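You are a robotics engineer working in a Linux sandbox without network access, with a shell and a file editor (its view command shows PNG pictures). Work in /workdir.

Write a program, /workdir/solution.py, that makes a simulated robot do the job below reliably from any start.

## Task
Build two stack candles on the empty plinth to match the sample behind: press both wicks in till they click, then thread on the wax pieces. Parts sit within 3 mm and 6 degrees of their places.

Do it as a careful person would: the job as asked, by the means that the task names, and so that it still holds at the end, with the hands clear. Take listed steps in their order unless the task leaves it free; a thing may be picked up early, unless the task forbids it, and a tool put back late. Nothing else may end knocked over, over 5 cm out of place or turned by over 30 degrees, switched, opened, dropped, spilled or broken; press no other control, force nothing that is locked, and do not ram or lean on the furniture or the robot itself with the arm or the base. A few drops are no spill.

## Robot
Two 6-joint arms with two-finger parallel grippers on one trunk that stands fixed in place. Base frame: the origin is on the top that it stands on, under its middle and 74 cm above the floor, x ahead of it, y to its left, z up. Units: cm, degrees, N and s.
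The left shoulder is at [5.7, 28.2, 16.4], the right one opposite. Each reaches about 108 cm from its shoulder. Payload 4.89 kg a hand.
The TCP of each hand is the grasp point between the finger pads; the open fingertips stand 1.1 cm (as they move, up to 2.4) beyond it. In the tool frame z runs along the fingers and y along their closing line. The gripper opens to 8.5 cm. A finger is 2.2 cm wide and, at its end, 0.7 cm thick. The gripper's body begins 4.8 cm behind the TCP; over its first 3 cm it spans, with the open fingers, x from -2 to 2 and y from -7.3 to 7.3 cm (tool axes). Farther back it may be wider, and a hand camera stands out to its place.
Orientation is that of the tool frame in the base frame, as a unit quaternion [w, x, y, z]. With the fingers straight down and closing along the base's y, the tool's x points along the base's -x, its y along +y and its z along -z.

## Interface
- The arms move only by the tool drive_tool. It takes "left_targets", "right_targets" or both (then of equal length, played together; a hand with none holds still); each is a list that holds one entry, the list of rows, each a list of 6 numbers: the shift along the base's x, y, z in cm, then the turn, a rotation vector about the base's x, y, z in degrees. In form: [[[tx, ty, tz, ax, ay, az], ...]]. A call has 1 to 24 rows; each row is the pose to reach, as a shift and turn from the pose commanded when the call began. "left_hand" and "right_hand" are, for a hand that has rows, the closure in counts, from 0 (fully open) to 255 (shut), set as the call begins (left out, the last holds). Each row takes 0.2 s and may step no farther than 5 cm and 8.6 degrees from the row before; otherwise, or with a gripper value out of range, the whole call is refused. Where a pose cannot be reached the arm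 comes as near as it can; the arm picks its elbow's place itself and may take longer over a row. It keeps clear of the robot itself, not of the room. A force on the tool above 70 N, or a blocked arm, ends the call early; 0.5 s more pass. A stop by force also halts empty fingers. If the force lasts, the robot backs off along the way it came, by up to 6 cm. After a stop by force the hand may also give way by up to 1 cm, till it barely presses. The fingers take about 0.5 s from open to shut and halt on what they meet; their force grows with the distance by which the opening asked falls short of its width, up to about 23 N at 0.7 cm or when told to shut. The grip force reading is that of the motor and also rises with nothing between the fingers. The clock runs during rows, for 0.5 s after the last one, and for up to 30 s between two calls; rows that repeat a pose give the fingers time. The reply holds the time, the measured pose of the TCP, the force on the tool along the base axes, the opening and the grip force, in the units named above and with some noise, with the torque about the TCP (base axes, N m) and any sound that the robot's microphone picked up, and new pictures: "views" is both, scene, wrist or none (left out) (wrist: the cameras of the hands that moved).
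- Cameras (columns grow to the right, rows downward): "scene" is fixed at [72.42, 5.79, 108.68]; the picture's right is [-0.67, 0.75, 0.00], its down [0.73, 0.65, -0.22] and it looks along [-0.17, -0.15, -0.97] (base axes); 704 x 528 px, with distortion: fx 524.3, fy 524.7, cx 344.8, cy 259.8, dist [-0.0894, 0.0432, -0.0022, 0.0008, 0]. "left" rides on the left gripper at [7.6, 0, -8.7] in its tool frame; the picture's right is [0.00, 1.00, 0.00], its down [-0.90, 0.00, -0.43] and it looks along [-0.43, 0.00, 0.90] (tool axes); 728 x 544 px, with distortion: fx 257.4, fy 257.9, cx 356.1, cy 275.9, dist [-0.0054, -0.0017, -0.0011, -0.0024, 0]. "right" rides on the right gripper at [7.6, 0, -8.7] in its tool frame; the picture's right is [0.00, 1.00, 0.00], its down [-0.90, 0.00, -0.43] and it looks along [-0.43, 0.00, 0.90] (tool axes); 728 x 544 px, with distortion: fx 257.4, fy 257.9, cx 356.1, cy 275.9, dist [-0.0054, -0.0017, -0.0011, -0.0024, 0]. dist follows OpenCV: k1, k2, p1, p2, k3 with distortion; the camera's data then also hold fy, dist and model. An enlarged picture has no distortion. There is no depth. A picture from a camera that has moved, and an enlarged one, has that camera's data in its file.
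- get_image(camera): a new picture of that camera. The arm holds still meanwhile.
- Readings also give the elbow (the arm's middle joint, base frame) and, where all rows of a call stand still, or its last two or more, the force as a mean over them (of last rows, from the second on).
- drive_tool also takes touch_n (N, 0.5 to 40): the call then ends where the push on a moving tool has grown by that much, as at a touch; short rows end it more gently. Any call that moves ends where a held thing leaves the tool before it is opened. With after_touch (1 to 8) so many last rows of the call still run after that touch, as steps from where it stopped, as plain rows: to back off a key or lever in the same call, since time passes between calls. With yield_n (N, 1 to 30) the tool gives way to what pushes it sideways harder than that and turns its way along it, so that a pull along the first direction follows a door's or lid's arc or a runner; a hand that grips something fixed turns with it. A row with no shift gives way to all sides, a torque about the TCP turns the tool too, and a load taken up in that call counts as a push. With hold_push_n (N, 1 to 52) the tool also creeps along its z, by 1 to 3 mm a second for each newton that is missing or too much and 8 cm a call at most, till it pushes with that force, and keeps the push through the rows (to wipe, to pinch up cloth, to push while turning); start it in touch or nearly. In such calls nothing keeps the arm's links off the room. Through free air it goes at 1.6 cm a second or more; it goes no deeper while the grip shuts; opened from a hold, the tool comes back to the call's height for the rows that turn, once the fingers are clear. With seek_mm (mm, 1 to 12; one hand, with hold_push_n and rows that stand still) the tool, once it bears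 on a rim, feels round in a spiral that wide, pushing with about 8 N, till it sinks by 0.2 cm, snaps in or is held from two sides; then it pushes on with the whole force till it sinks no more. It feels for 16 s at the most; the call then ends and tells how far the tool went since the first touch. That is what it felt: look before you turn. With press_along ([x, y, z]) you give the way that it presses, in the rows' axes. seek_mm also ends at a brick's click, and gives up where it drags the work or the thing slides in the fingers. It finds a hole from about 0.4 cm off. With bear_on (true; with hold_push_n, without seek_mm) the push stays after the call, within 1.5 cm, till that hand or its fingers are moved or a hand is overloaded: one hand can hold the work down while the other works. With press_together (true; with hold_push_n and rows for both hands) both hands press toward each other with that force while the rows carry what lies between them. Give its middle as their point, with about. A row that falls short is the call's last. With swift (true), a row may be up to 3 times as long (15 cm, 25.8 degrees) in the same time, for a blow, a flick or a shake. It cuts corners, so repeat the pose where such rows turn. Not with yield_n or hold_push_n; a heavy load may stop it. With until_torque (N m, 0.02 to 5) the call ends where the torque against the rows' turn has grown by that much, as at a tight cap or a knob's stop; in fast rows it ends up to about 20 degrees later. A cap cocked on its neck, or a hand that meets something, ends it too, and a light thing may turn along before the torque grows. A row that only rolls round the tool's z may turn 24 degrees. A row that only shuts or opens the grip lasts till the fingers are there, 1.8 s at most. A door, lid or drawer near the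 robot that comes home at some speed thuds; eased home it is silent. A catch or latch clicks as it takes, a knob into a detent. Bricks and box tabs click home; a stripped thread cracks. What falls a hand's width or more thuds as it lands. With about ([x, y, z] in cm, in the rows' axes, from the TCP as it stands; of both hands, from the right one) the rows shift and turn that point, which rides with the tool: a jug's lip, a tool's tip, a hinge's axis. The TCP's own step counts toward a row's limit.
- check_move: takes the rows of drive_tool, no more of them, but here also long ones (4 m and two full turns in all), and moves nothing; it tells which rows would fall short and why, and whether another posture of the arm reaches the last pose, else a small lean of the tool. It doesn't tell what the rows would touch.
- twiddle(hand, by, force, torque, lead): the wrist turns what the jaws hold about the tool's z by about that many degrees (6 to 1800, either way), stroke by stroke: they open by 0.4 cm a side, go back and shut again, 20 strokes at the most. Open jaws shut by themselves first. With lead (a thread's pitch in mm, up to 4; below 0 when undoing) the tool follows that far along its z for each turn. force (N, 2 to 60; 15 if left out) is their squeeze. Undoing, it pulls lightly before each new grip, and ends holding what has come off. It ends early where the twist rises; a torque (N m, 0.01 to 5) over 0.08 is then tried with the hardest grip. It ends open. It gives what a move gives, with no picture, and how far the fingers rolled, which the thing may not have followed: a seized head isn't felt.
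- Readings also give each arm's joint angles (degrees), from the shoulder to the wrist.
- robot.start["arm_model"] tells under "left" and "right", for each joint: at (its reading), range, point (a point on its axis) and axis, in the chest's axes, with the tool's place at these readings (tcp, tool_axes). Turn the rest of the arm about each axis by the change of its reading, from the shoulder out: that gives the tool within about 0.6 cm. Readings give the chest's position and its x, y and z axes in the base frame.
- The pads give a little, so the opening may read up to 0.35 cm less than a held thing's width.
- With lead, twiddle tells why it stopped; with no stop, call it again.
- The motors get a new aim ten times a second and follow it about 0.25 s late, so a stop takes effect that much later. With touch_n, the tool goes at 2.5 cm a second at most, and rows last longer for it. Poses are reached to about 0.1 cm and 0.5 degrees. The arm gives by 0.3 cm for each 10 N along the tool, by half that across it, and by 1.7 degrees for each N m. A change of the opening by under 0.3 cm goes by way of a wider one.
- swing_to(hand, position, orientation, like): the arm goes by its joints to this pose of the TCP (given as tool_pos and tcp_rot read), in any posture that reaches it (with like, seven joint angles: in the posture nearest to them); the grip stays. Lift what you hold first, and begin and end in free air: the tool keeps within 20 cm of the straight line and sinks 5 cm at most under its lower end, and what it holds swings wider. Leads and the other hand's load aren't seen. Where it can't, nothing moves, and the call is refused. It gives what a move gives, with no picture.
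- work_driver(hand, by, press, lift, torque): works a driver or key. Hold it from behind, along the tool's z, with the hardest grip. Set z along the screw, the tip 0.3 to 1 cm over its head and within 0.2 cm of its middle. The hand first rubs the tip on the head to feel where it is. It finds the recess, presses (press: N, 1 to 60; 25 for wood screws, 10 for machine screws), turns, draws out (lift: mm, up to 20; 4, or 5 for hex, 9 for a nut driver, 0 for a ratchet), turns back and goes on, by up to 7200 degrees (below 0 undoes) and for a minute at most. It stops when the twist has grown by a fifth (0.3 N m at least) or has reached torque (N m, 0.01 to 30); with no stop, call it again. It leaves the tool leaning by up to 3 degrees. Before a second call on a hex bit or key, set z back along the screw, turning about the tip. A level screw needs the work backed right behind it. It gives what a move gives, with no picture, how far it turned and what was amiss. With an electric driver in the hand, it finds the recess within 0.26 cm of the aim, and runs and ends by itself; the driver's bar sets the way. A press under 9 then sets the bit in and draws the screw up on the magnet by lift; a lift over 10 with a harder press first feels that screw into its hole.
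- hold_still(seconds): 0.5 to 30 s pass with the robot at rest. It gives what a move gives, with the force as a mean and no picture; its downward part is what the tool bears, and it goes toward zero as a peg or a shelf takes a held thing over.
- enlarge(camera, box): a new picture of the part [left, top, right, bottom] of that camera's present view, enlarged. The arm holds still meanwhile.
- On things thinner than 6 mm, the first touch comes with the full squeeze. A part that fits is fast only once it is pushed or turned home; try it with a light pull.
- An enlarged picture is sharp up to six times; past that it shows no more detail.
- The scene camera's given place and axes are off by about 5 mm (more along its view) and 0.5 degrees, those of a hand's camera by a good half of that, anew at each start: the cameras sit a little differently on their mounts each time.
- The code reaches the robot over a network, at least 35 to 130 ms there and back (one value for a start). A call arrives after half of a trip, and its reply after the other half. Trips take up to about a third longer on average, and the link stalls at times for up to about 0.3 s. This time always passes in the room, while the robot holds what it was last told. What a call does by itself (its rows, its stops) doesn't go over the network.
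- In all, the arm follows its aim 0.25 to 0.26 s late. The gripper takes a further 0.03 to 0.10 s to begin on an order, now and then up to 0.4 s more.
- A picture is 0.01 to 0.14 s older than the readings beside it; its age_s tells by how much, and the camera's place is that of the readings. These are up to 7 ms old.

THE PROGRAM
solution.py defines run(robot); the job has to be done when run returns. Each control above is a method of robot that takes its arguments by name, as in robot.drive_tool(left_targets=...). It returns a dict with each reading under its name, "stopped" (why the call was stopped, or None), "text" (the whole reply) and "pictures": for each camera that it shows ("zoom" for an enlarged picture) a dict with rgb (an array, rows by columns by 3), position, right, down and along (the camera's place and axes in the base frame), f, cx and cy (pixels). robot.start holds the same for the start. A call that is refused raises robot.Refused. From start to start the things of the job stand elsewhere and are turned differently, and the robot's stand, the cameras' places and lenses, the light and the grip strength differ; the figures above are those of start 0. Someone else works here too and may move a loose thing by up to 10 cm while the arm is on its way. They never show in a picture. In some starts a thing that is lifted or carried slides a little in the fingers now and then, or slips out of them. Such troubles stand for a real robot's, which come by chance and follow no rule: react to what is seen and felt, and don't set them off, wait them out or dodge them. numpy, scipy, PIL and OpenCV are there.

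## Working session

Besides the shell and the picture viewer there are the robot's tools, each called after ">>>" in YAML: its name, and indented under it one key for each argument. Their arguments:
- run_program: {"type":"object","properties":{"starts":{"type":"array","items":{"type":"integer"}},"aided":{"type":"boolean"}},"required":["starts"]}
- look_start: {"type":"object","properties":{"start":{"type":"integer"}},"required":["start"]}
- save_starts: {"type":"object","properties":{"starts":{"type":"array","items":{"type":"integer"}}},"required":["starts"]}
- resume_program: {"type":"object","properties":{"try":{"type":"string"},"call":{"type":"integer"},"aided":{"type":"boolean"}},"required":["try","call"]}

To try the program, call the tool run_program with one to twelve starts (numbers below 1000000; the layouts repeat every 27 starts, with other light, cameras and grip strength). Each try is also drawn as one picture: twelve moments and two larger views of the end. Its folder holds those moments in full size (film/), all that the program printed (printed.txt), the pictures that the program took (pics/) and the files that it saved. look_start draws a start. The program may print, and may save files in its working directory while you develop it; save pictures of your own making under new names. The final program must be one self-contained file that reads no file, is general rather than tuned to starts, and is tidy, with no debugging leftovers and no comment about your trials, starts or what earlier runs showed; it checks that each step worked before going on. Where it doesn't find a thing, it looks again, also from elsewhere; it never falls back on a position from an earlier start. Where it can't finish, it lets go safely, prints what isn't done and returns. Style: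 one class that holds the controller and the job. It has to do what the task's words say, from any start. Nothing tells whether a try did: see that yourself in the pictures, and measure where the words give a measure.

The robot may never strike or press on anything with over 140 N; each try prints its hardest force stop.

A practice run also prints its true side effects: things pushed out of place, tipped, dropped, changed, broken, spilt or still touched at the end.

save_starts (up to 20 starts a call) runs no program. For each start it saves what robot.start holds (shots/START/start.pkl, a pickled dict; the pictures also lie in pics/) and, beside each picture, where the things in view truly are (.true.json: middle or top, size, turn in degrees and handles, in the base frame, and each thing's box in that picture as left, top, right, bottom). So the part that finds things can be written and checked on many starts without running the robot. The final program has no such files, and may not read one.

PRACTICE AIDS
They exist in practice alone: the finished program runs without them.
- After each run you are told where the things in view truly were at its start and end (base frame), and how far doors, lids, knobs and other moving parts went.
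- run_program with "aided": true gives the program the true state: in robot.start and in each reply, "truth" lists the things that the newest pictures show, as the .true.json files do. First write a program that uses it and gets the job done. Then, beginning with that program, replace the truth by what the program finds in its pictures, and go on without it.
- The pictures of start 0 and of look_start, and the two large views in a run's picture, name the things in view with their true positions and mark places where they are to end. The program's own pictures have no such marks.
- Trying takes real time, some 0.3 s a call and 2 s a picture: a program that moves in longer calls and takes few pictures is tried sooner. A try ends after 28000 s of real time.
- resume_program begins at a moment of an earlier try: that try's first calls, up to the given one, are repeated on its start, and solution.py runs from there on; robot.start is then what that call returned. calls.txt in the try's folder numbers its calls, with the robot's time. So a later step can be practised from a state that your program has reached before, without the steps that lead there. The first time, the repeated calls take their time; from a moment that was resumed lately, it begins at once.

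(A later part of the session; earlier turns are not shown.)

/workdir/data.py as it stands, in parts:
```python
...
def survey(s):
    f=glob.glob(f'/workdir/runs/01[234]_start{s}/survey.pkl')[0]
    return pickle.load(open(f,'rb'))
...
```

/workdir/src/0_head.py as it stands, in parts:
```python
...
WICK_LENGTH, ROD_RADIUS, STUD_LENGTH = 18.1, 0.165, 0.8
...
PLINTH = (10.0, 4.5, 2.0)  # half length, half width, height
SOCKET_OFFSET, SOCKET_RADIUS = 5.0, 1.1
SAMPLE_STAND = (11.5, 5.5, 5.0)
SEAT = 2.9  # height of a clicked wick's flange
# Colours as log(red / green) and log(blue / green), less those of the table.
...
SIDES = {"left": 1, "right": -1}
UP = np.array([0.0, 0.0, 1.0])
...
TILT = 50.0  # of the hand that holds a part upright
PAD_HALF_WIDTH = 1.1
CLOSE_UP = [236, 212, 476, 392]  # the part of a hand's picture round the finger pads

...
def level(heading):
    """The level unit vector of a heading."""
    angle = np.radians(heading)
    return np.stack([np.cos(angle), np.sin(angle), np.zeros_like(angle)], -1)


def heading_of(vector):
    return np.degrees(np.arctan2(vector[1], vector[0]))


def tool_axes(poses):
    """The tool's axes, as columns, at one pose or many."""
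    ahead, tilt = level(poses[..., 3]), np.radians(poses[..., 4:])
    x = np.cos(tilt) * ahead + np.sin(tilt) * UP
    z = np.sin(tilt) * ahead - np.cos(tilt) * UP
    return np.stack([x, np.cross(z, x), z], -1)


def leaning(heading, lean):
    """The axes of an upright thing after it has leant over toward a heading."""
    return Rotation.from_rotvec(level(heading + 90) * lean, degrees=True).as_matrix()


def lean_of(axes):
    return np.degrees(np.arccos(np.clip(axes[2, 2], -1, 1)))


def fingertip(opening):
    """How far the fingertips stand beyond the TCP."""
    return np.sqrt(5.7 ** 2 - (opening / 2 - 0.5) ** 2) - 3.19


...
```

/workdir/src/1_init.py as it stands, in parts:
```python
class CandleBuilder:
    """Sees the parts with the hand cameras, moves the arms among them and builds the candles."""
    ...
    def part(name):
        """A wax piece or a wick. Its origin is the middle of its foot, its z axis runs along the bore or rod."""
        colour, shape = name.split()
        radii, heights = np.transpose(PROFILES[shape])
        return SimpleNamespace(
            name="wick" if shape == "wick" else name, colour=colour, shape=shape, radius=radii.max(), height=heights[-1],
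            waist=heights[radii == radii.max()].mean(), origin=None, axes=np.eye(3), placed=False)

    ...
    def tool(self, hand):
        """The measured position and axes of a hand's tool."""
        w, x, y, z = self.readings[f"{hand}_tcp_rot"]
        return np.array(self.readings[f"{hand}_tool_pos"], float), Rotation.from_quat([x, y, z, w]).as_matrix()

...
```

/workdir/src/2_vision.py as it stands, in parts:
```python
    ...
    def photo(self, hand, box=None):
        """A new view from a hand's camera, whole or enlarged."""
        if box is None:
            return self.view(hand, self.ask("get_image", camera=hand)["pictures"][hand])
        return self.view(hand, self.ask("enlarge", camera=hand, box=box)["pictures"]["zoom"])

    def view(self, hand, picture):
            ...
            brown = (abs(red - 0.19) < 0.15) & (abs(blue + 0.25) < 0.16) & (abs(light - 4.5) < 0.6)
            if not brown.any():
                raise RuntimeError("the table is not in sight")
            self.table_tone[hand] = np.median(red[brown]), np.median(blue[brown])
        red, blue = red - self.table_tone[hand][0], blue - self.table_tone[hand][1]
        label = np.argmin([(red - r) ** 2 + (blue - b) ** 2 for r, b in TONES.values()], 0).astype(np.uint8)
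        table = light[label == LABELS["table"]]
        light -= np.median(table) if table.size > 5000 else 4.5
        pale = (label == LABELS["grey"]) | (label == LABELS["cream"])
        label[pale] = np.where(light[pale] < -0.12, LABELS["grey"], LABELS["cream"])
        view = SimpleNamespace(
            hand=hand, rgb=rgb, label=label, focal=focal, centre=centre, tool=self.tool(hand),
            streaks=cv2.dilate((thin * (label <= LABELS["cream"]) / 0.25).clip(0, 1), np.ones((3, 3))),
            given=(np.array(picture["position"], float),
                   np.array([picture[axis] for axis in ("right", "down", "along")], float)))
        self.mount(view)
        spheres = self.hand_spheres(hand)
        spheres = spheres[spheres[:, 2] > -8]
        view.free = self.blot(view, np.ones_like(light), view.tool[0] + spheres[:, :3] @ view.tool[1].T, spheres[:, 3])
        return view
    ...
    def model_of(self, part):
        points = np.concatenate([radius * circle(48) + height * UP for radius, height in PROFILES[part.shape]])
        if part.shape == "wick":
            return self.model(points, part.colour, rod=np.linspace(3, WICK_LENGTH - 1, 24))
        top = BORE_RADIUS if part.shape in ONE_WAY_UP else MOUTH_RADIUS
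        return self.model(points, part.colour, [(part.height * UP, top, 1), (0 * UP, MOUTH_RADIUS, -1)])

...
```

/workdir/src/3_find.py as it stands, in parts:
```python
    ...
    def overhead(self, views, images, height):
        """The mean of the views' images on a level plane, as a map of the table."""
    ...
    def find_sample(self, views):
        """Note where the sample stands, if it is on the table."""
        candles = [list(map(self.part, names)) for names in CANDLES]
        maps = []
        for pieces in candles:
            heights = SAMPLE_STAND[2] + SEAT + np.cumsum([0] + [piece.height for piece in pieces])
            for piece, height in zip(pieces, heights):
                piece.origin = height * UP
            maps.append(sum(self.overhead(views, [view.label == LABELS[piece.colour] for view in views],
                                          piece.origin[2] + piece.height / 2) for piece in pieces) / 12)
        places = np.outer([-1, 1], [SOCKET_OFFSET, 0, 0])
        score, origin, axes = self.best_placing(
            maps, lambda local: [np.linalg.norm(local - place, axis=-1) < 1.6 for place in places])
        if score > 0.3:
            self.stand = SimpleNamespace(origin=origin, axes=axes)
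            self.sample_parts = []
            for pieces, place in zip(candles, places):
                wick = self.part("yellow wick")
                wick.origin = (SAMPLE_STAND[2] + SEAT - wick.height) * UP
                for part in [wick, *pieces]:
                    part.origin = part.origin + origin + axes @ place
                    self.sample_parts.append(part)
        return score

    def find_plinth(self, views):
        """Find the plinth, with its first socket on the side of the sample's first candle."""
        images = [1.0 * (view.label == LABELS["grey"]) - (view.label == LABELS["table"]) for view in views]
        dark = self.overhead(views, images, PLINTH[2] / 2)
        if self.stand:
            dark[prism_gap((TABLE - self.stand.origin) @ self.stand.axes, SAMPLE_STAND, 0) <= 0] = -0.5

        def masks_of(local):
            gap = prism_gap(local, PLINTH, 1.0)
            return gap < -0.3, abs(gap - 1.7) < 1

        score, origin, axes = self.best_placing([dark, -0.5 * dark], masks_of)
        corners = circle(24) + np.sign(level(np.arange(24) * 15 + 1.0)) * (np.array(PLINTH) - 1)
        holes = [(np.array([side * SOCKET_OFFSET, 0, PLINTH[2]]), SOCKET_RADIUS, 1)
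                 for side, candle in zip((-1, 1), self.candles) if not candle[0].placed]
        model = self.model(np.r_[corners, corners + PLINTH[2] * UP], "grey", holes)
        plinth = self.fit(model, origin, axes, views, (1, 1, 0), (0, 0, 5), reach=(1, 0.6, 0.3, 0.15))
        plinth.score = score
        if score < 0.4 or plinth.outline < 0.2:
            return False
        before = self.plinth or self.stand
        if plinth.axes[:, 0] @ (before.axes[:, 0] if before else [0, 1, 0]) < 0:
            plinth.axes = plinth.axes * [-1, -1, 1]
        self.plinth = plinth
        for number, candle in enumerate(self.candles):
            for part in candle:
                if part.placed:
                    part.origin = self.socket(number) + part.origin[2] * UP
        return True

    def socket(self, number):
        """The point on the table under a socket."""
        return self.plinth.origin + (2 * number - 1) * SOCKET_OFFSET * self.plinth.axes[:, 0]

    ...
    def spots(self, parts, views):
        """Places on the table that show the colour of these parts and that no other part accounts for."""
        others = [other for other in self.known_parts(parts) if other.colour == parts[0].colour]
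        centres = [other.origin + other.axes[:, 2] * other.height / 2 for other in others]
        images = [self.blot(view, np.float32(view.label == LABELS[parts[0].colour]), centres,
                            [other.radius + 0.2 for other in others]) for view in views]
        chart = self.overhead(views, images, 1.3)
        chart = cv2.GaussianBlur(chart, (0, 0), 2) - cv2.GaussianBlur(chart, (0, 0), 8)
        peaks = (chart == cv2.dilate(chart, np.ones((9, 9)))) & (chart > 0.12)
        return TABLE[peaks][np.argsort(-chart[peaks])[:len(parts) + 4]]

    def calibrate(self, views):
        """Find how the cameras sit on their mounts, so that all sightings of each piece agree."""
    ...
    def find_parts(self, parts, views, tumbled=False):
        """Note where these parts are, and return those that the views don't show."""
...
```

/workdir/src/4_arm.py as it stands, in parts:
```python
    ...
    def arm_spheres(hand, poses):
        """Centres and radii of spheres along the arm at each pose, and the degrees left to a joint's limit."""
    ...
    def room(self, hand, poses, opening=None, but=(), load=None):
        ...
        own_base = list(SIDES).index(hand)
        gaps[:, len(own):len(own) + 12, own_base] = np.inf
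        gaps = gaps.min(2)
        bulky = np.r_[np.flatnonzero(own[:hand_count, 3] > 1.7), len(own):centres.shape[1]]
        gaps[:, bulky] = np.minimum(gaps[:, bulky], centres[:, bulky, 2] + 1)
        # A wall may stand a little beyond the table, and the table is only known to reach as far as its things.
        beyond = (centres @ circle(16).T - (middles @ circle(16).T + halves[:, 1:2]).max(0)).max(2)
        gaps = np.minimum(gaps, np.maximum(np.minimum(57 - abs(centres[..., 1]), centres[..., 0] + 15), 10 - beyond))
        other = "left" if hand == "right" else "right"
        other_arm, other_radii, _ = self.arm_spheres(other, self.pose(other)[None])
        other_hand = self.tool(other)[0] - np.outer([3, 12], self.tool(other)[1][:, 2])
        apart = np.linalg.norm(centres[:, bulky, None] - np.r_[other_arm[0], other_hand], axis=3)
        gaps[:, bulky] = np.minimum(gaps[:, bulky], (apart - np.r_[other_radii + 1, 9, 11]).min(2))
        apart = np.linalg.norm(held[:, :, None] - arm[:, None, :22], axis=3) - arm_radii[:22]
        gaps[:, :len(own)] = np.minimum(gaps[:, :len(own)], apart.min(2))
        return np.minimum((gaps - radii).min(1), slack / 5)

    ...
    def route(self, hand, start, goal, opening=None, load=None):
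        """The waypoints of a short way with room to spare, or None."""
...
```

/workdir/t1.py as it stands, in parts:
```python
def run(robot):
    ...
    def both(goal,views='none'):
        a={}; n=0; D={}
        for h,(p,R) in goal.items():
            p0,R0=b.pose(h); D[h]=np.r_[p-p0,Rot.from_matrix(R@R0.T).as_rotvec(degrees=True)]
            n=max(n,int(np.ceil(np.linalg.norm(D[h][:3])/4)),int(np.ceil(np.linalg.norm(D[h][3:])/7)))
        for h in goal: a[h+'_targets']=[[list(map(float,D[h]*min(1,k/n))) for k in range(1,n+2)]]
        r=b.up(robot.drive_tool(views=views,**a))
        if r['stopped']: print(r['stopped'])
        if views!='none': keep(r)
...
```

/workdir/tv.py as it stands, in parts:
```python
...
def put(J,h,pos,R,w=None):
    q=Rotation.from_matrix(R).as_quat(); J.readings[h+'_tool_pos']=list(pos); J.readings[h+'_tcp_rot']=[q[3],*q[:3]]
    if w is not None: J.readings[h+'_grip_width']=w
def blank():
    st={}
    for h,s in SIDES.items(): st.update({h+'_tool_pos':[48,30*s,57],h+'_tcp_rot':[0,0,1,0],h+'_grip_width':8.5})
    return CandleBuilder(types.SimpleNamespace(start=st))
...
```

View /workdir/pics/a.png

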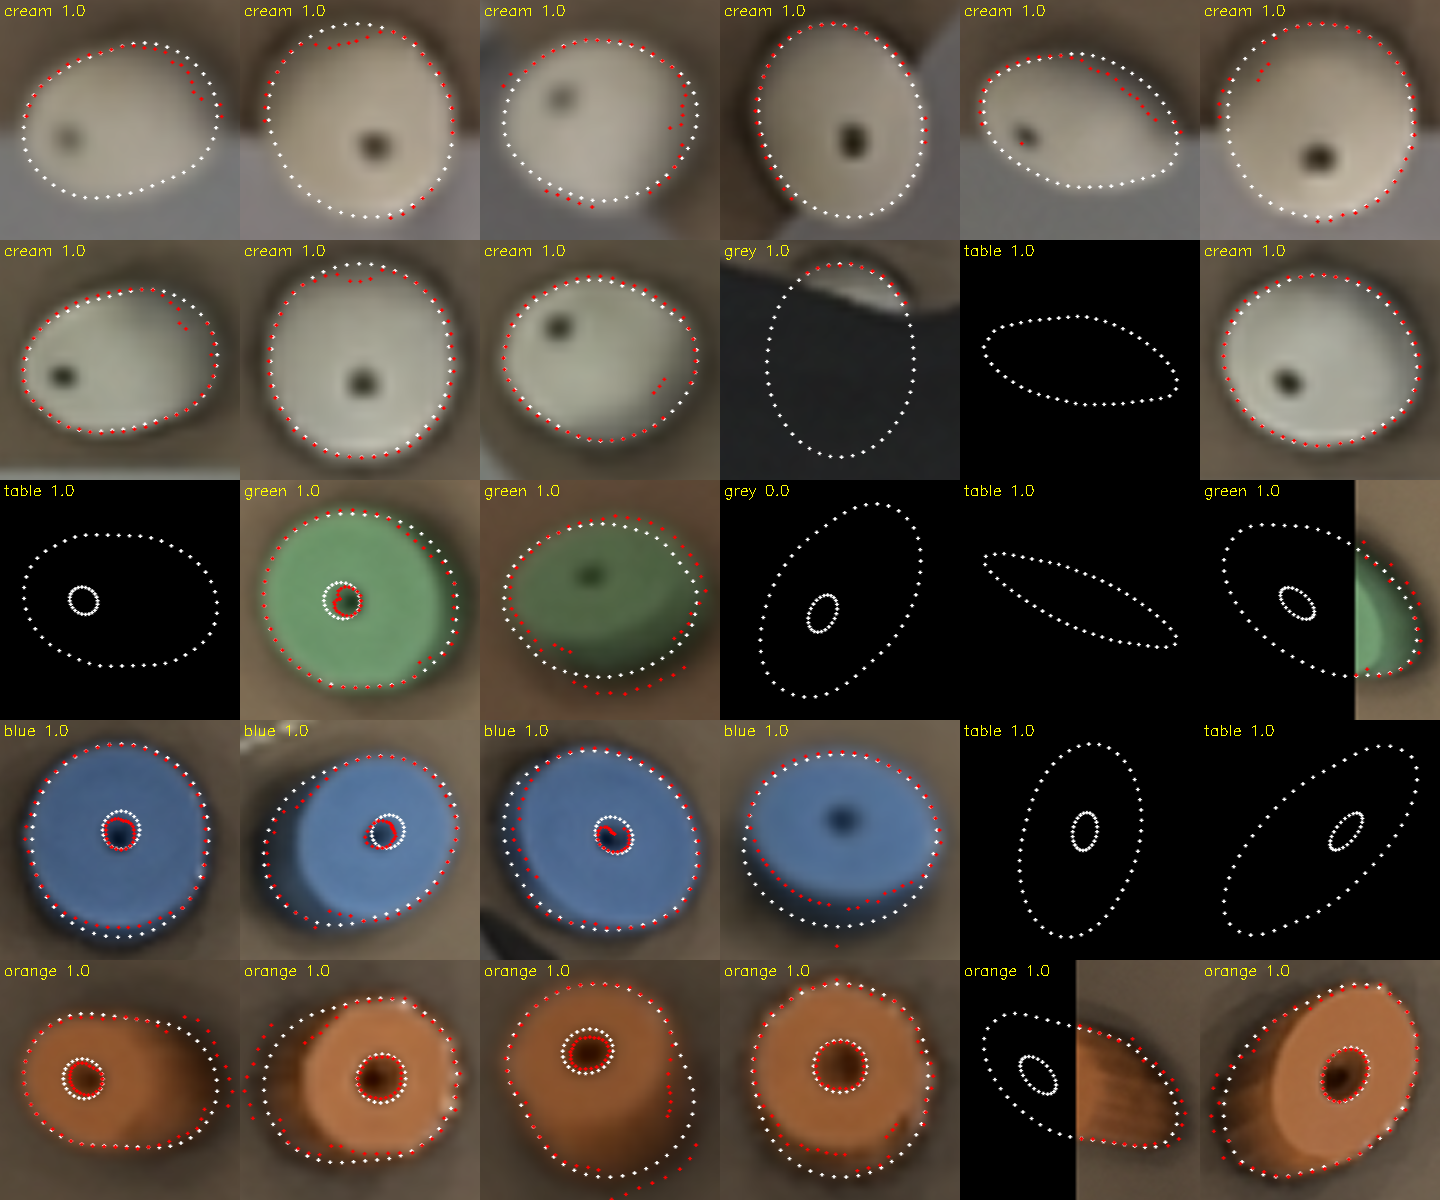

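```bash
cd /workdir && python - <<'E'
s=open('src/2_vision.py').read()
s=s.replace('''        pale = (label == LABELS["grey"]) | (label == LABELS["cream"])
        label[pale] = np.where(light[pale] < -0.12, LABELS["grey"], LABELS["cream"])
''','''        label[(label == LABELS["cream"]) & (light < -0.2)] = LABELS["grey"]
''')
s=s.replace("hand=hand, rgb=rgb, label=label, focal","hand=hand, rgb=rgb, label=label, light=light, focal")
open('src/2_vision.py','w').write(s)
s=open('src/3_find.py').read()
s=s.replace('''        images = [1.0 * (view.label == LABELS["grey"]) - (view.label == LABELS["table"]) for view in views]
''','''        images = [(view.label == LABELS["grey"]) * np.sign(-0.1 - view.light) - (view.label == LABELS["table"])
                  for view in views]
''')
s=s.replace("piece.origin[2] + piece.height / 2) for piece in pieces) / 12)","piece.origin[2]) for piece in pieces) / 12)")
s=s.replace('''        chart = self.overhead(views, images, 1.3)
        chart = cv2.GaussianBlur(chart, (0, 0), 2) - cv2.GaussianBlur(chart, (0, 0), 8)
        peaks = (chart == cv2.dilate(chart, np.ones((9, 9)))) & (chart > 0.12)
''','''        chart = self.overhead(views, images, 1.3) ** 2
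        chart = cv2.GaussianBlur(chart, (0, 0), 2) - cv2.GaussianBlur(chart, (0, 0), 8)
        table = cv2.blur(self.overhead(views, [view.label == LABELS["table"] for view in views], 0), (25, 25))
        peaks = (chart == cv2.dilate(chart, np.ones((9, 9)))) & (chart > 0.04) & (table > 0.1)
''')
open('src/3_find.py','w').write(s)
E
python t_find.py "range(27,54)"
```

```text
27 sample 0.65 plinth 1.34 0.32 0.64 [-0.03 -0.11] 0 [] [] [0.25 0.47 0.05] [1.  0.9 0.7 1.2]
28 sample 0.63 plinth 1.33 0.34 0.80 [-0.   -0.03] -1 [] [] [0.13 0.16 0.05] [0.9 1.  0.7 1.1]
29 sample 0.65 plinth 1.33 0.45 0.68 [ 0.02 -0.11] 0 [] [] [0.15 0.3  0.05] [1.  1.1 0.7 1.2]
30 sample 0.65 [ 0.7 -0.5] 0 plinth 1.25 0.39 0.62 [ 0.17 -0.18] -1 ['green disc'] [] [0.24 0.28 0.05] [0.9 0.9 0.7 1.3]
31 sample 0.67 plinth 1.34 0.34 0.78 [-0.18 -0.12] 1 [] [] [0.27 0.32 0.05] [0.9 0.8 0.6 0.9]
32 sample 0.08 plinth 1.32 0.65 0.62 [0.21 0.03] 180 [] [] [0.21 0.17 0.05] [0.8 0.9 0.7 1. ]
33 sample 0.66 plinth 1.33 0.42 0.75 [-0.11  0.15] -0 [] [] [0.15 0.33 0.05] [0.9 0.8 0.7 1.1]
34 sample 0.59 [ 0.1 -0.6] -1 plinth 1.31 0.37 0.64 [-0.07  0.  ] -179 ['wick'] [] [0.23 0.23 0.05] [0.9 1.  0.7 1.2]
35 sample 0.67 plinth 1.32 0.43 0.73 [-0.04 -0.04] 0 [] [] [0.18 0.25 0.05] [0.9 1.  0.7 1. ]
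36 sample 0.66 plinth 1.33 0.35 0.71 [0.17 0.03] -0 [] [] [0.25 0.11 0.05] [0.8 0.9 0.7 1.1]
37 sample 0.62 plinth 1.28 0.47 0.73 [-0.26 -0.13] -0 [] [] [0.29 0.36 0.05] [0.9 1.  0.7 0.9]
38 sample 0.47 [0.3 0. ] 1 plinth 1.25 0.38 0.70 [-0.06  0.2 ] 0 [] [] [0.19 0.22 0.05] [0.9 0.9 0.7 0.9]
39 sample 0.64 plinth 1.34 0.32 0.75 [0.06 0.01] 0 [] [] [0.17 0.23 0.05] [0.9 1.  0.7 1.1]
40 sample 0.63 plinth 1.35 0.31 0.74 [-0.29  0.03] -0 !blue disc [-0.5  0.1  0. ] 0.59 [] [] [0.5  0.21 0.05] [0.9 1.  0.8 1.2]
41 sample 0.50 [0.3 0.6] 0 plinth 1.25 0.41 0.68 [-0.08  0.05] 0 [] [] [0.26 0.26 0.05] [0.9 0.9 0.6 1. ]
42 sample 0.65 [-0.2  0.1] -1 plinth 1.31 0.32 0.71 [-0.03 -0.06] 0 [] [] [0.2  0.25 0.05] [1.  1.  0.7 1. ]
43 sample 0.50 plinth 1.25 0.69 0.70 [-0.05 -0.03] 0 [] [] [0.26 0.15 0.05] [1.  0.9 0.7 1. ]
44 sample 0.64 plinth 1.35 0.49 0.52 [-0.03 -0.01] -0 [] [] [0.2  0.24 0.05] [0.9 0.9 0.6 0.9]
45 sample 0.61 plinth 1.33 0.33 0.75 [-0.13 -0.04] 0 [] [] [0.18 0.22 0.05] [0.9 1.  0.7 1. ]
46 sample 0.57 [0.6 0.1] 2 plinth 1.23 0.27 0.58 [-0.05  0.07] 0 [] [] [0.11 0.39 0.05] [1.  0.9 0.7 1. ]
47 sample 0.66 [ 0.  -0.1] 1 plinth 1.37 0.33 0.68 [-0.2  -0.03] 0 [] [] [0.3  0.3  0.05] [0.9 0.9 0.6 1. ]
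48 sample 0.64 plinth 1.36 0.37 0.74 [-0.    0.14] 0 [] [] [0.12 0.19 0.05] [0.9 0.9 0.6 0.9]
49 sample 0.08 plinth 1.28 0.56 0.67 [ 0.03 -0.1 ] -0 [] [] [0.14 0.2  0.05] [0.8 0.9 0.6 0.9]
50 sample 0.44 plinth 1.29 0.57 0.75 [ 0.05 -0.17] -0 [] [] [0.22 0.23 0.05] [0.8 0.9 0.6 1. ]
51 sample 0.60 [0.4 0.3] -2 plinth 1.34 0.38 0.65 [ 0.08 -0.19] 0 [] [] [0.22 0.27 0.05] [0.9 0.9 0.7 1. ]
52 sample 0.61 [0.3 0. ] 0 plinth 1.34 0.39 0.78 [ 0.04 -0.12] 0 [] [] [0.11 0.16 0.05] [0.9 1.  0.6 0.9]
53 sample 0.09 plinth 1.33 0.44 0.80 [ 0.13 -0.09] 0 [] [] [0.26 0.24 0.05] [0.8 0.8 0.6 1.1]
wick [0.55 0.64 0.72]; green disc [0.53 0.55 0.65]; pink ball [0.63 0.66 0.75]; yellow spindle [0.66 0.73 0.77]; purple drum [0.53 0.58 0.64]; orange cone [0.47 0.61 0.74]; cream dome [0.72 0.76 0.84]; orange drum [0.42 0.52 0.62]; pink spindle [0.7  0.74 0.78]; blue disc [0.44 0.52 0.57]; green cone [0.61 0.64 0.7 ]; yellow ball [0.68 0.72 0.77]; purple dome [0.62 0.65 0.72]; 
```

View /workdir/start0/pics/000_scene.png

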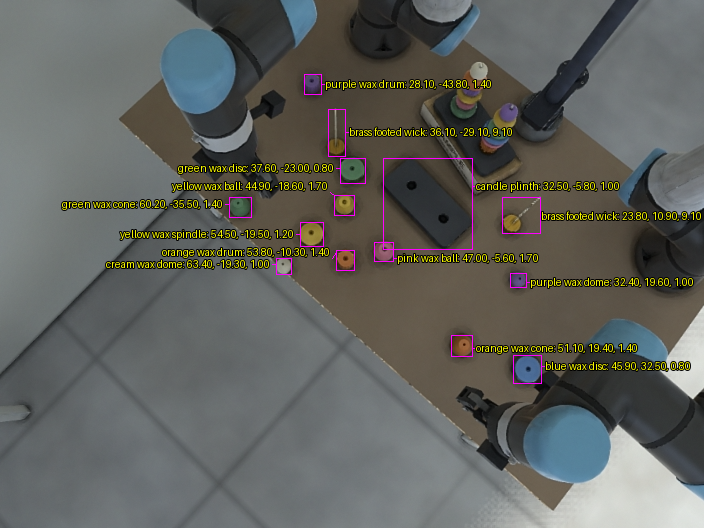

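```bash
cd /workdir && python - <<'E'
from data import *
for s in range(27,54):
    V,T=survey(s); p=[t for t in T if 'plinth' in t['name']][0]; q=[t for t in T if 'sample' in t['name']]
    print(s-27,p['centre'][:2],p['yaw'],(q[0]['centre'],q[0]['yaw']) if q else '')
E
```

```text
0 [32.5, -5.8] 83.0 
1 [34.0, -12.8] 85.0 
2 [30.0, -13.1] 90.0 
3 [31.6, -14.1] 108.0 ([15.8, -15.0, 12.2], 140.0)
4 [30.7, -1.9] 79.0 
5 [21.3, -13.2] -6.0 
6 [31.1, 0.9] 88.0 
7 [38.7, 12.2] 9.0 ([24.9, 3.1, 12.2], 106.0)
8 [32.0, 1.0] 90.0 
9 [30.2, -11.5] 78.0 
10 [26.7, -10.6] 94.0 
11 [44.4, -8.9] 64.0 ([33.2, -9.0, 12.2], 64.0)
12 [30.6, 10.8] 92.0 
13 [31.0, 5.5] 81.0 
14 [43.3, 8.1] 101.0 ([31.7, 15.4, 12.2], 95.0)
15 [26.7, -17.9] 74.0 ([19.2, 3.4, 12.2], 91.0)
16 [11.3, -1.5] 89.0 
17 [30.6, -4.5] 97.0 
18 [35.3, -2.0] 97.0 
19 [37.4, 4.4] 99.0 ([27.4, 2.4, 12.2], 98.0)
20 [36.5, -1.2] 78.0 ([16.5, 7.6, 12.2], 74.0)
21 [39.4, 0.7] 169.0 
22 [15.4, 11.6] 44.0 
23 [21.3, -14.7] 134.0 
24 [30.3, -7.9] 96.0 ([20.1, 20.7, 12.2], 92.0)
25 [30.6, 13.3] 82.0 ([15.7, 20.5, 12.2], 70.0)
26 [27.7, -14.3] 106.0 
```

```bash
cd /workdir && sed -i 's/        if score > 0.3:/        if score > 0.25:/' src/3_find.py && cat > src/5_move.py <<'E'
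    # ---- Moving ----

    def drive(self, hand, rows, **options):
        """Play rows of shifts and turns. Returns whether a touch ended them."""
        stopped = self.ask("drive_tool", **{f"{hand}_targets": [rows.tolist()]}, **options)["stopped"]
        position = self.aims[hand][0] + rows[-1, :3]
        axes = Rotation.from_rotvec(rows[-1, 3:], degrees=True).as_matrix() @ self.aims[hand][1]
        shift = self.tool(hand)[0] - position
        turn = Rotation.from_matrix(self.tool(hand)[1] @ axes.T).as_rotvec()
        short = np.linalg.norm(shift) > 1 or np.linalg.norm(turn) > 0.05
        # The commanded pose can't be read, so the estimate of it is drawn toward the measured one.
        share = 1 if stopped or short else 0.25
        self.aims[hand] = position + share * shift, Rotation.from_rotvec(share * turn).as_matrix() @ axes
        touched = bool(stopped) and "as was asked" in stopped
        if not touched and (stopped or short):
            raise RuntimeError(stopped or "the arm fell short of its aim")
        return touched

    def move(self, hand, *waypoints, **options):
        """Go along straight lines through poses. Returns whether a touch ended the move."""
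        poses = [self.pose(hand)]
        poses[0][3] += 360 * np.round((waypoints[0][3] - poses[0][3]) / 360)
        for waypoint in waypoints:
            poses += [*self.steps([poses[-1], waypoint], 3.5, 6.5)[1:], waypoint]
        for first in range(1, len(poses), 20):
            stretch = np.array(poses[first:first + 20])
            position, axes = self.aims[hand]
            turns = Rotation.from_matrix(tool_axes(stretch) @ axes.T).as_rotvec(degrees=True)
            if self.drive(hand, np.c_[stretch[:, :3] - position, turns], **options):
                return True
        return False

    def shift(self, hand, offset, step=2.0, **options):
        """Go straight by an offset, leaving all else as it is. Returns whether a touch ended the move."""
        count = min(int(np.linalg.norm(offset) / step) + 1, 24)
        return self.drive(hand, np.outer(np.arange(1, count + 1) / count, np.r_[offset, 0, 0, 0]), **options)

    def grip(self, hand, opening):
        self.shift(hand, np.zeros(3), **{f"{hand}_hand": int(np.clip(255 * (1 - opening / 8.5), 0, 255))})

    def travel(self, hand, goal):
        """Go to a pose round whatever stands in the way."""
        load = self.load if self.load and self.load.hand == hand else None
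        waypoints = self.route(hand, self.pose(hand), goal, load=load)
        if waypoints is None:
            raise RuntimeError("there is no clear way for the arm")
        self.move(hand, *(point for before, point in zip(waypoints, waypoints[1:]) if abs(point - before).max() > 0.01),
                  *([] if abs(goal - waypoints[0]).max() > 0.01 else [goal]))

    def park(self, hand):
        if np.linalg.norm(self.pose(hand)[:3] - mirrored(PARKED, hand)[:3]) > 2:
            self.travel(hand, mirrored(PARKED, hand))

E
cat > src/6_job.py <<'E'
    # ---- Looking about ----

    def survey(self):
        """Views of the whole table from both hands."""
        views = []
        for hand in SIDES:
            self.shift(hand, max(0, 40 - self.pose(hand)[2]) * UP, 3.5)
        for pose in SURVEY:
            for hand in SIDES:
                self.move(hand, mirrored(pose, hand))
                views.append(self.photo(hand))
        for hand in SIDES:
            self.move(hand, mirrored(PARKED, hand))
            views.append(self.photo(hand))
        return views

    def views_of(self, point, distance, count=3):
        """Views of a point from several sides, as far as an arm can get there."""
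        options = []
        for hand in [self.load.hand] if self.load else SIDES:
            poses = np.array([[*point, heading, tilt] for heading in np.arange(0.0, 360, 30) for tilt in (25, 50)])
            poses[:, :3] -= tool_axes(poses) @ (CAMERA + distance * CAMERA_VIEW)
            room = self.room(hand, poses, load=self.load)
            options.append(((room > 1).sum() + 6 * (self.pose(hand)[2] < 45), hand, list(poses[room > 1])))
        _, hand, poses = max(options, key=lambda option: option[0])
        self.park(other_hand(hand))
        views = []
        while poses and len(views) < count:
            pose = min(poses, key=lambda pose: angle_between(pose[3], self.pose(hand)[3]) - 2 * pose[4])
            poses = [other for other in poses if angle_between(other[3], pose[3]) > 50]
            if self.route(hand, self.pose(hand), pose, load=self.load):
                self.travel(hand, pose)
                views.append(self.photo(hand))
        return views

    def search(self, part, near):
        """Find a part that is not where it was, in whatever pose it has come to rest."""
        part.origin = None
        for point in [near * [1, 1, 0], *SEARCH_POINTS]:
            views = self.views_of(point, 42, 2)
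            if views and self.find_parts([part], views) and self.find_parts([part], views, tumbled=True):
                continue
            views = self.views_of(part.origin, 24) if views else []
            if views and not self.find_parts([part], views, tumbled=True):
                return
            part.origin = None
        raise RuntimeError(f"the {part.name} is nowhere to be seen")

    def search_plinth(self):
        for point in [self.plinth.origin] * bool(self.plinth) + list(SEARCH_POINTS):
            views = self.views_of(point, 42, 2)
            if views and self.find_plinth(views):
                return
        raise RuntimeError("the plinth is nowhere to be seen")

    # ---- Gripping ----

    @staticmethod
    def grasp_pose(part, heading, lean):
        """The pose that puts the pads' lower front corners beside the part's axis, just above its foot.

        The hand tilts by lean less than usual, so that it will set the part more upright by that much.
        """
        waist = part.origin + part.waist * part.axes[:, 2]
        corner = waist + (part.grip_height - part.waist) * leaning(heading, lean)[:, 2]
        pose = np.r_[corner, heading, TILT - lean]
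        x, _, z = tool_axes(pose).T
        pose[2] = max(pose[2], part.ground + 0.25 - min(0, 2 * PAD_HALF_WIDTH * x[2]))
        pose[:3] += PAD_HALF_WIDTH * x - fingertip(2 * part.radius) * z
        return pose

    @staticmethod
    def approach(part, grasp):
        """The poses on the way to a grasp: above the part's top, close before it, and the grasp."""
        near = grasp - np.r_[8 * tool_axes(grasp)[:, 2], 0, 0]
        return [raised(near, 14 * (part.shape == "wick") * part.axes[2, 2]), near, grasp]

    @staticmethod
    def hold_of(part, hand, position, axes):
        """A part's pose in the frame of a tool."""
        return SimpleNamespace(part=part, hand=hand, origin=(part.origin - position) @ axes, axes=axes.T @ part.axes)

    def usual_hold(self, part, hand):
        upright = SimpleNamespace(**{**vars(part), "origin": np.zeros(3), "axes": np.eye(3), "ground": 0})
        pose = self.grasp_pose(upright, 0.0, 0)
        return SimpleNamespace(**{**vars(self.hold_of(upright, hand, pose[:3], tool_axes(pose))), "part": part})

    @staticmethod
    def carrying(load, point, heading):
        """The pose at which the held part stands upright with its foot at a point."""
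        tilt = np.degrees(np.arctan2(load.axes[0, 2], -load.axes[2, 2]))
        pose = np.r_[point, heading, np.clip(tilt, *TILT_RANGE)]
        pose[:3] -= tool_axes(pose) @ load.origin
        return pose

    def choose_grasp(self, part, number):
        """The hand, heading and lean with the most room, both at the part and at its candle."""
        lean = lean_of(part.axes)
        if 15 < lean < 165:
            top, most = heading_of(part.axes[:, 2]), min(lean, 96 if part.shape == "wick" else 90)
            ways = [(top, most), (top, most * 2 / 3), (top, most / 3), (top + 180, 0)]
        else:
            ways = [(heading, 90 * (lean > 90)) for heading in np.arange(0.0, 360, 15)]
        options = []
        for hand in SIDES:
            seatings = self.rate_seatings(self.usual_hold(part, hand), number)
            for heading, turn in ways:
                path = self.approach(part, self.grasp_pose(part, heading, turn))
                room = self.room(hand, self.steps([*path, raised(path[-1], LIFT)], 1.5), part.opening, [part]).min()
                if room > 0:
                    onward = max((merit - angle_between(heading, other) / 200 for merit, other in seatings), default=-9)
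                    effort = angle_between(heading, self.pose(hand)[3]) / 300 + 0.3 * (self.pose(hand)[2] > 45)
                    options.append((merit_of(room) + onward + turn / 10 - effort, hand, heading, turn))
        for _, hand, heading, turn in sorted(options, reverse=True):
            self.park(other_hand(hand))
            goal = self.approach(part, self.grasp_pose(part, heading, turn))[0]
            if self.route(hand, self.pose(hand), goal, part.opening):
                return hand, heading, turn
        raise RuntimeError(f"no hand has room to grip the {part.name}")

    def still_there(self, part, hand):
        """Look at a part from close by and note its place. Returns whether it is about where it was."""
        view, before = self.photo(hand), part.origin
        if lean_of(part.axes) > 15:
            fit = self.fit(self.model_of(part), part.origin, part.axes, [view], (0.5, 0.5, 0.05), 3)
            part.origin, part.axes = fit.origin, fit.axes
            found = fit.outline > 0.35
        else:
            found = not self.find_parts([part], [view])
        if not found:
            self.search(part, before)
        return found and np.linalg.norm(part.origin - before) < 1

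    def pick(self, part, number):
        """Grip a part and lift it."""
        for _ in range(4):
            hand, heading, turn = self.choose_grasp(part, number)
            high, near, _ = self.approach(part, self.grasp_pose(part, heading, turn))
            self.grip(hand, part.opening)
            self.travel(hand, high)
            if not self.still_there(part, hand):
                continue
            if high[2] > near[2] + 1:
                self.move(hand, near)
                if not self.still_there(part, hand):
                    continue
            if self.move(hand, *self.approach(part, self.grasp_pose(part, heading, turn))[1:], touch_n=6):
                self.move(hand, near)
                raise RuntimeError(f"the hand met something on its way to the {part.name}")
            self.grip(hand, 2 * part.radius - 1.2)
            if abs(self.opening(hand) - 2 * part.radius) > 0.45:
                self.grip(hand, part.opening)
                self.move(hand, near)
                raise RuntimeError(f"the fingers did not close on the {part.name} as they should")
            self.load = self.hold_of(part, hand, *self.tool(hand))
            self.free_spots.append(part.origin * [1, 1, 0])
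            part.origin = None
            self.shift(hand, LIFT * UP)
            return
        raise RuntimeError(f"the {part.name} is not found where it was seen")

    def measure_hold(self, view):
        """Measure how the part sits in the fingers. Returns whether it sits well enough to be put in place."""
        load, (position, axes) = self.load, view.tool
        model = self.model_of(load.part)
        fit = self.fit(model, position + axes @ load.origin, axes @ load.axes, [view], 1.0, 8, (1, 0.6, 0.3, 0.15, 0.08))
        self.hold_fit = fit
        if fit.outline < 0.3:
            return False
        load.origin, load.axes = (fit.origin - position) @ axes, axes.T @ fit.axes
        usual = self.usual_hold(load.part, load.hand)
        return np.linalg.norm(load.origin - usual.origin) < 0.7 and lean_of(usual.axes.T @ load.axes) < 6

    def let_go(self):
        """Open the fingers and draw them back."""
        load, self.load = self.load, None
        position, axes = self.tool(load.hand)
        load.part.origin, load.part.axes = position + axes @ load.origin, axes @ load.axes
        self.grip(load.hand, load.part.opening)
        self.shift(load.hand, -8 * axes[:, 2])

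    def set_down(self):
        """Stand the held part on a free spot of the table, as upright as the hand can."""
        load, hand = self.load, self.load.hand
        lowest = (self.model_of(load.part).points @ load.axes.T @ tool_axes(self.carrying(load, 0 * UP, 0.0))[2]).min()
        options = []
        for spot in self.free_spots:
            for heading in np.arange(0.0, 360, 30):
                pose = self.carrying(load, spot - lowest * UP, heading)
                path = [raised(pose, LIFT), pose, self.approach(load.part, pose)[1]]
                room = self.room(hand, self.steps(path), load.part.opening, load=load).min()
                effort = np.linalg.norm((pose - self.pose(hand))[:2]) / 40 + angle_between(heading, self.pose(hand)[3]) / 200
                if room > 0:
                    options.append((merit_of(room) - effort, path[0]))
        for _, above in sorted(options, key=lambda option: -option[0]):
            if self.route(hand, self.pose(hand), above, load=load):
                self.travel(hand, above)
                self.shift(hand, -(LIFT + 2) * UP, 0.4, touch_n=2)
                self.let_go()
                return
        raise RuntimeError(f"there is no free spot for the {load.part.name}")

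    # ---- Building ----

    def seat_height(self, part, number):
        """The height of a part's foot in the finished candle."""
        below = self.candles[number][:[other is part for other in self.candles[number]].index(True)]
        return SEAT - self.candles[number][0].height + sum(other.height for other in below)

    def seating(self, load, number, heading, place=None):
        """The poses for putting the held part in place: two to look from, above its seat, on it and clear of it."""
        place = self.socket(number) if place is None else place
        hover = PLINTH[2] + 1 if load.part.shape == "wick" else WICK_TOP + 1.3
        above = self.carrying(load, place + hover * UP, heading)
        seated = raised(above, self.seat_height(load.part, number) - hover)
        looks = [above + np.r_[5 * side * level(heading + 90) - 5.5 * level(heading), 0, 0] for side in (-1, 1)]
        return [*looks, above, seated, self.approach(load.part, seated)[1]]

    def rate_seatings(self, load, number):
        """Merit and heading of each way in which the held part can be put in place."""
        ratings = []
        for heading in np.arange(0.0, 360, 15):
            path = self.seating(load, number, heading)
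            if self.arm_spheres(load.hand, np.array(path))[2].min() > 0:
                aside = [load.part, self.plinth, *self.candles[number]]
                aside = [thing for thing in aside if thing is self.plinth or thing is load.part or thing.placed]
                room = min(self.room(load.hand, self.steps(path[:3]), 2 * load.part.radius, aside, load).min(),
                           self.room(load.hand, self.steps(path[2:]), load.part.opening, aside).min())
                if room > 0:
                    ratings.append((merit_of(room), heading))
        return ratings

    def measure_target(self, part, number, views):
        """Where the socket or the wick's tip is, from two close views; None if it isn't about where it was."""
        if part.shape == "wick":
            model, place = self.model(holes=[(0 * UP, SOCKET_RADIUS, 1)]), self.socket(number) + PLINTH[2] * UP
            fit = self.fit(model, place, np.eye(3), views, (0.5, 0.5, 0.3), 0, (0.7, 0.4, 0.2, 0.1, 0.1))
        else:
            model, place = self.model(rod=np.linspace(-5, -0.4, 24)), self.socket(number) + WICK_TOP * UP
            fit = self.fit(model, place, np.eye(3), views, (0.5, 0.5, 0), (0.3, 0.3, 0), (0.8, 0.4, 0.2, 0.1, 0.1))
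        self.target_fit = fit
        return fit.origin * [1, 1, 0] if max(fit.hole, fit.rod) > 0.4 else None

    def align(self, load, place):
        """Bring the held part's axis over a place, though the joints stick a little."""
        for _ in range(8):
            position, axes = self.tool(load.hand)
            lead = load.origin + load.axes[:, 2] * (0 if load.part.shape == "wick" else load.part.height / 2)
            error = (place - position - axes @ lead) * [1, 1, 0]
            if np.linalg.norm(error) < 0.03:
                break
            self.shift(load.hand, 0.8 * error)

    def put_in_place(self, number):
        """Press the held wick into its socket, or guide the held piece down its wick. Returns whether that was done."""
        load = self.load
        part, hand = load.part, load.hand
        ratings = self.rate_seatings(load, number)
        ratings.sort(key=lambda rating: angle_between(rating[1], self.pose(hand)[3]) / 200 - rating[0])
        for _, heading in ratings:
            first, second = self.seating(load, number, heading)[:2]
            if self.route(hand, self.pose(hand), first, load=load):
                break
        else:
            return False
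        self.travel(hand, first)
        views = [self.photo(hand, CLOSE_UP)]
        self.move(hand, second)
        views.append(self.photo(hand, CLOSE_UP))
        if not self.measure_hold(views[1]):
            return False
        place = self.measure_target(part, number, views)
        if place is None:
            self.search_plinth()
            raise RuntimeError("the plinth was not where it had been")
        above, seated = self.seating(load, number, heading, place)[2:4]
        self.move(hand, above)
        self.align(load, place)
        self.clicked = part.shape != "wick"
        self.shift(hand, (seated[2] - above[2] - 0.6) * UP, 0.8, touch_n=4)
        if self.pose(hand)[2] > seated[2] + 0.5:
            self.shift(hand, (above[2] - self.pose(hand)[2]) * UP)
            raise RuntimeError(f"the {part.name} met something above its seat")
        for _ in range(3):
            if self.clicked and part.shape != "wick":
                break
            self.shift(hand, -0.5 * UP, 0.1, touch_n=8)
            if self.clicked:
                break
        self.let_go()
        part.origin, part.axes, part.placed = place + self.seat_height(part, number) * UP, np.eye(3), True
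        return True

    def install(self, part, number):
        """Get a part from the table to its place in a candle, going over any step that fails."""
        for _ in range(8):
            try:
                if not self.load:
                    if part.origin is None:
                        self.search(part, self.socket(number))
                    self.pick(part, number)
                if self.measure_hold(self.photo(self.load.hand, CLOSE_UP)) and self.put_in_place(number):
                    return
                self.set_down()
                self.search(part, part.origin)
            except RuntimeError as problem:
                print(f"{part.name}: {problem}")
                if self.load and self.opening(self.load.hand) < 2 * part.radius - 0.6:
                    hand, self.load = self.load.hand, None
                    self.search(part, self.pose(hand)[:3])
        raise RuntimeError(f"the {part.name} could not be put in place")

    def build(self):
        views = [self.view(hand, self.readings["pictures"][hand]) for hand in SIDES] + self.survey()
        self.calibrate(views)
        self.find_sample(views)
        if not self.find_plinth(views):
            self.search_plinth()
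        self.find_parts(self.find_parts(self.parts, views), views, tumbled=True)
        steps = [(part, number) for number, candle in enumerate(self.candles) for part in candle]
        for part, number in sorted(steps, key=lambda step: self.seat_height(*step)):
            self.install(part, number)

    def run(self):
        try:
            self.build()
        except RuntimeError as problem:
            print(f"Stopped: {problem}")
        for hand in SIDES:
            self.park(hand)


def run(robot):
    CandleBuilder(robot).run()
E
python - <<'E'
s=open('/workdir/src/0_head.py').read()
s=s.replace('''PAD_HALF_WIDTH = 1.1
''','''TILT_RANGE = (47.0, 62.0)  # less, and the camera meets the wick; more, and the hand meets the table
PAD_HALF_WIDTH = 1.1
LIFT = 6.0
CAMERA, CAMERA_VIEW = np.array([7.6, 0, -8.7]), np.array([-0.43, 0, 0.9])  # in the tool frame
# Poses of the left hand; those of the right hand are their mirror images.
SURVEY = ((49, 28.6, 39.6, 180, 22), (49.9, 16.5, 37.9, 225, 45))
PARKED = (48, 30, 55, 180, 10)
SEARCH_POINTS = np.array([(35, 0, 0), (40, 35, 0), (40, -35, 0), (55, 0, 0), (15, 0, 0)], float)
''')
s=s.replace("SEAT = 2.9  # height of a clicked wick's flange","SEAT, WICK_TOP = 2.9, 19.3  # heights of a clicked wick's flange and tip")
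s=s.replace('''def tool_axes(poses):''','''def angle_between(heading, other):
    return abs((heading - other + 180) % 360 - 180)


def other_hand(hand):
    return "left" if hand == "right" else "right"


def mirrored(pose, hand):
    """A pose of the left hand, for either hand."""
    return np.array(pose, float) * [1, SIDES[hand], 1, SIDES[hand], 1] + [0, 0, 0, 360 * (hand == "right"), 0]


def raised(pose, height):
    return pose + [0, 0, height, 0, 0]


def merit_of(room):
    """What room to spare is worth: the first centimetre much, the fourth little."""
    return -4 * np.exp(-room)


def tool_axes(poses):''')
open('/workdir/src/0_head.py','w').write(s)
s=open('/workdir/src/1_init.py').read()
s=s.replace('''origin=None, axes=np.eye(3), placed=False)''','''grip_height=STUD_LENGTH + 0.1 if shape == "wick" else 0.28,
            opening=2 * radii.max() + 1.6, origin=None, axes=np.eye(3), ground=0.0, placed=False)''')
open('/workdir/src/1_init.py','w').write(s)
s=open('/workdir/src/4_arm.py').read()
s=s.replace('''        other = "left" if hand == "right" else "right"
''','''        other = other_hand(hand)
''').replace("other_hand = self.tool","other_grip = self.tool").replace("other_arm[0], other_hand]","other_arm[0], other_grip]")
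open('/workdir/src/4_arm.py','w').write(s)
E
cat > t_plan.py <<'E'
# offline planner test with a kinematic fake robot and true poses
from tv import *
class Fake(CandleBuilder):
    def ask(s,c,**a):
        h=[k[:-8] for k in a if k.endswith('_targets')][0]; rows=np.array(a[h+'_targets'][0]); s.rows+=len(rows)
        r0=np.r_[np.zeros((1,6)),rows]; d=np.diff(r0,axis=0)
        assert len(rows)<=24 and np.linalg.norm(d[:,:3],axis=1).max()<5 and np.linalg.norm(d[:,3:],axis=1).max()<8.6,d.round(1)
        p,R=s.tool(h); w=None
        if h+'_hand' in a: w=8.5*(1-a[h+'_hand']/255); w=max(w,2*s.cur.radius) if s.cur else w
        if a.get('touch_n')==4: rows[-1,2]+=.6
        if a.get('touch_n')==8: rows[-1,2]=0; s.clicked=True
        put(s,h,p+rows[-1,:3],Rotation.from_rotvec(rows[-1,3:],degrees=True).as_matrix()@R,w); return {'stopped':None}
    def photo(s,*a): return None
    def still_there(s,*a): return True
    def measure_hold(s,v): return True
    def measure_target(s,p,n,v): return s.socket(n)
    def search(s,*a): raise SystemError
    def choose_grasp(s,p,n):
        s.cur=p; h,a,t=super().choose_grasp(p,n); path=s.approach(p,s.grasp_pose(p,a,t))
        s.log.append([h[0],int(a),s.room(h,s.steps([*path,raised(path[-1],LIFT)],1.5),p.opening,[p]).min()]); return h,a,t
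    def put_in_place(s,n):
        r=s.rate_seatings(s.load,n); s.log[-1].append(-np.log(-max(r)[0]/4) if r else -9); return super().put_in_place(n)
    def travel(s,h,g):
        l=s.load if s.load and s.load.hand==h else None; w=s.route(h,s.pose(h),g,load=l)
        if w: s.worst=min(s.worst,s.room(h,s.steps(w),load=l).min())
        super().travel(h,g)
import os
for s in eval(sys.argv[1]):
    f=f'/tmp/world{s}.pkl'
    if not os.path.exists(f):
        J,views,T=load(s); J.calibrate(views); J.find_sample(views); J.find_plinth(views); J.find_parts(J.find_parts(J.parts,views),views,True)
        pickle.dump({k:v for k,v in vars(J).items() if k!='robot'},open(f,'wb'))
    J=Fake(blank().robot); vars(J).update(pickle.load(open(f,'rb'))); J.rows=0; J.log=[]; J.cur=None; J.worst=9; t0=time.time()
    for h in SIDES: p=mirrored(PARKED,h); put(J,h,p[:3],tool_axes(p)); J.aims[h]=J.tool(h)
    steps=[(part, number) for number, candle in enumerate(J.candles) for part in candle]
    try:
        for part,n in sorted(steps,key=lambda st:J.seat_height(*st)):
            J.pick(part,n); assert J.put_in_place(n),'no seat'
        for h in SIDES: J.park(h)
        msg='ok'
    except (RuntimeError,AssertionError) as e: msg=f'FAIL {part.name} {part.origin} {e}'
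    print(s-27,msg,''.join(l[0] for l in J.log),'grasp',np.sort([l[2] for l in J.log])[:3].round(1),'seat',np.sort([l[-1] for l in J.log])[:3].round(1),'route %.1f'%J.worst,J.rows,'rows %.0fs'%(time.time()-t0),flush=True)
E
python - <<'E'
import sys; sys.path.insert(0,'/workdir')
from tv import *
J=blank(); c,r,s=J.arm_spheres('right',np.array([[59.62,-26.55,33.02,180,0.]])); print(c[0,[3,11,14,22,25,28]].round(1),s)
c,r,s=J.arm_spheres('left',np.array([[62.43,27.35,26.14,180,0.]])); print(c[0,14].round(2),s)
E
(OMP_NUM_THREADS=1 python t_plan.py "range(27,41)" > /tmp/a.txt 2>&1 & OMP_NUM_THREADS=1 python t_plan.py "range(41,54)" > /tmp/b.txt 2>&1; wait); cat /tmp/a.txt /tmp/b.txt
```

```text
[[  5.4 -27.5  16.4]
 [ 10.5 -28.   58.6]
 [ 11.  -41.8  58.6]
 [ 50.1 -40.3  57.2]
 [ 49.6 -26.9  57.2]
 [ 59.6 -26.6  57.2]] [67.27866723]
[14.31 41.82 58.08] [64.89071425]
0 ok rrrrrrrlllllll grasp [0.2 1.6 1.7] seat [2.8 2.8 3.5] route 0.6 947 rows 9s
1 ok rrrlllrrrrrrrr grasp [0.8 2.1 2.4] seat [2.1 4.  4.1] route 0.6 992 rows 11s
2 ok rrrrrrrrrrrrrr grasp [1.9 1.9 2. ] seat [2.6 2.8 3.7] route 0.6 904 rows 11s
3 FAIL wick None no seat r grasp [3.3] seat [-9] route 5.7 30 rows 1s
4 ok llllllllrrrrrr grasp [1.7 2.  2.1] seat [3.1 3.5 3.9] route 0.6 948 rows 11s
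5 ok rrrrrrrrrrrrrr grasp [1.4 1.8 2. ] seat [1.  1.2 1.5] route 0.8 1001 rows 9s
6 ok rrrrrrrrrrrrrr grasp [1.4 1.5 1.8] seat [3.1 3.7 3.7] route 1.1 923 rows 12s
7 FAIL wick [ 30.07893931 -12.69798768   0.54468674] no hand has room to grip the wick l grasp [2.4] seat [1.8] route 1.4 66 rows 2s
8 FAIL orange drum [ 2.37229643e+01  3.93520406e+00 -9.09745390e-10] no hand has room to grip the orange drum rll grasp [1.9 2.4 2.7] seat [2.8 4.1 4.6] route 1.0 228 rows 3s
9 ok rrrrrrrrrrrrrr grasp [0.7 1.3 2.2] seat [2.2 4.  4.2] route 0.6 905 rows 11s
10 FAIL wick None no seat ll grasp [1.3 2.3] seat [0.2 2. ] route 1.4 93 rows 2s
11 ok rrrrrrrrrrrrrr grasp [0.4 1.4 1.4] seat [0.5 1.1 2.7] route 0.3 940 rows 13s
12 ok rrrrrrlllrrrrr grasp [0.6 1.6 2.1] seat [2.7 2.7 2.9] route 0.6 973 rows 12s
13 ok rrrrrrrrrrrrrr grasp [1.5 1.5 2. ] seat [3.  3.1 3.2] route 0.6 909 rows 12s
14 FAIL wick None no seat r grasp [3.] seat [-9] route 5.6 30 rows 1s
15 ok rrrrrrrrrrrrrr grasp [1.  1.  1.6] seat [1.5 1.9 2.7] route -0.1 930 rows 9s
16 FAIL yellow ball [ 5.60441334e+00 -2.86521874e+01 -2.20374252e-09] no hand has room to grip the yellow ball rrrrrrrrrr grasp [1.5 1.6 1.8] seat [3.1 3.1 3.2] route 0.6 658 rows 9s
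17 ok lllllllllrrrrr grasp [1.5 2.5 3.2] seat [2.  3.2 3.6] route 0.7 935 rows 11s
18 ok rrrlllllllllll grasp [1.2 1.9 2.2] seat [2.2 3.4 3.5] route 0.8 927 rows 11s
19 FAIL wick None no seat r grasp [1.5] seat [-9] route 4.1 39 rows 1s
20 ok llllllllllllll grasp [0.6 0.9 1. ] seat [3.  3.4 3.5] route 0.6 970 rows 12s
21 ok llllllllllrrrr grasp [1.1 1.2 1.7] seat [1.7 1.9 1.9] route 0.8 1026 rows 15s
22 ok rrrrrrrrrrrrrr grasp [1.4 1.8 2.5] seat [1.1 1.5 1.9] route 0.6 896 rows 10s
23 ok rrrlllllllllll grasp [1.1 2.1 2.1] seat [2.6 3.  3. ] route 0.7 925 rows 13s
24 ok rrrrrrrrrrrrrr grasp [0.2 1.4 2. ] seat [3.9 4.2 4.4] route 0.7 939 rows 12s
25 ok rrrrrrrrrrrrrr grasp [1.4 2.8 2.8] seat [2.2 2.3 2.6] route 0.6 950 rows 12s
26 ok llrrrrrrrrrrrr grasp [0.  1.9 1.9] seat [2.8 3.2 3.6] route -0.8 941 rows 13s
```

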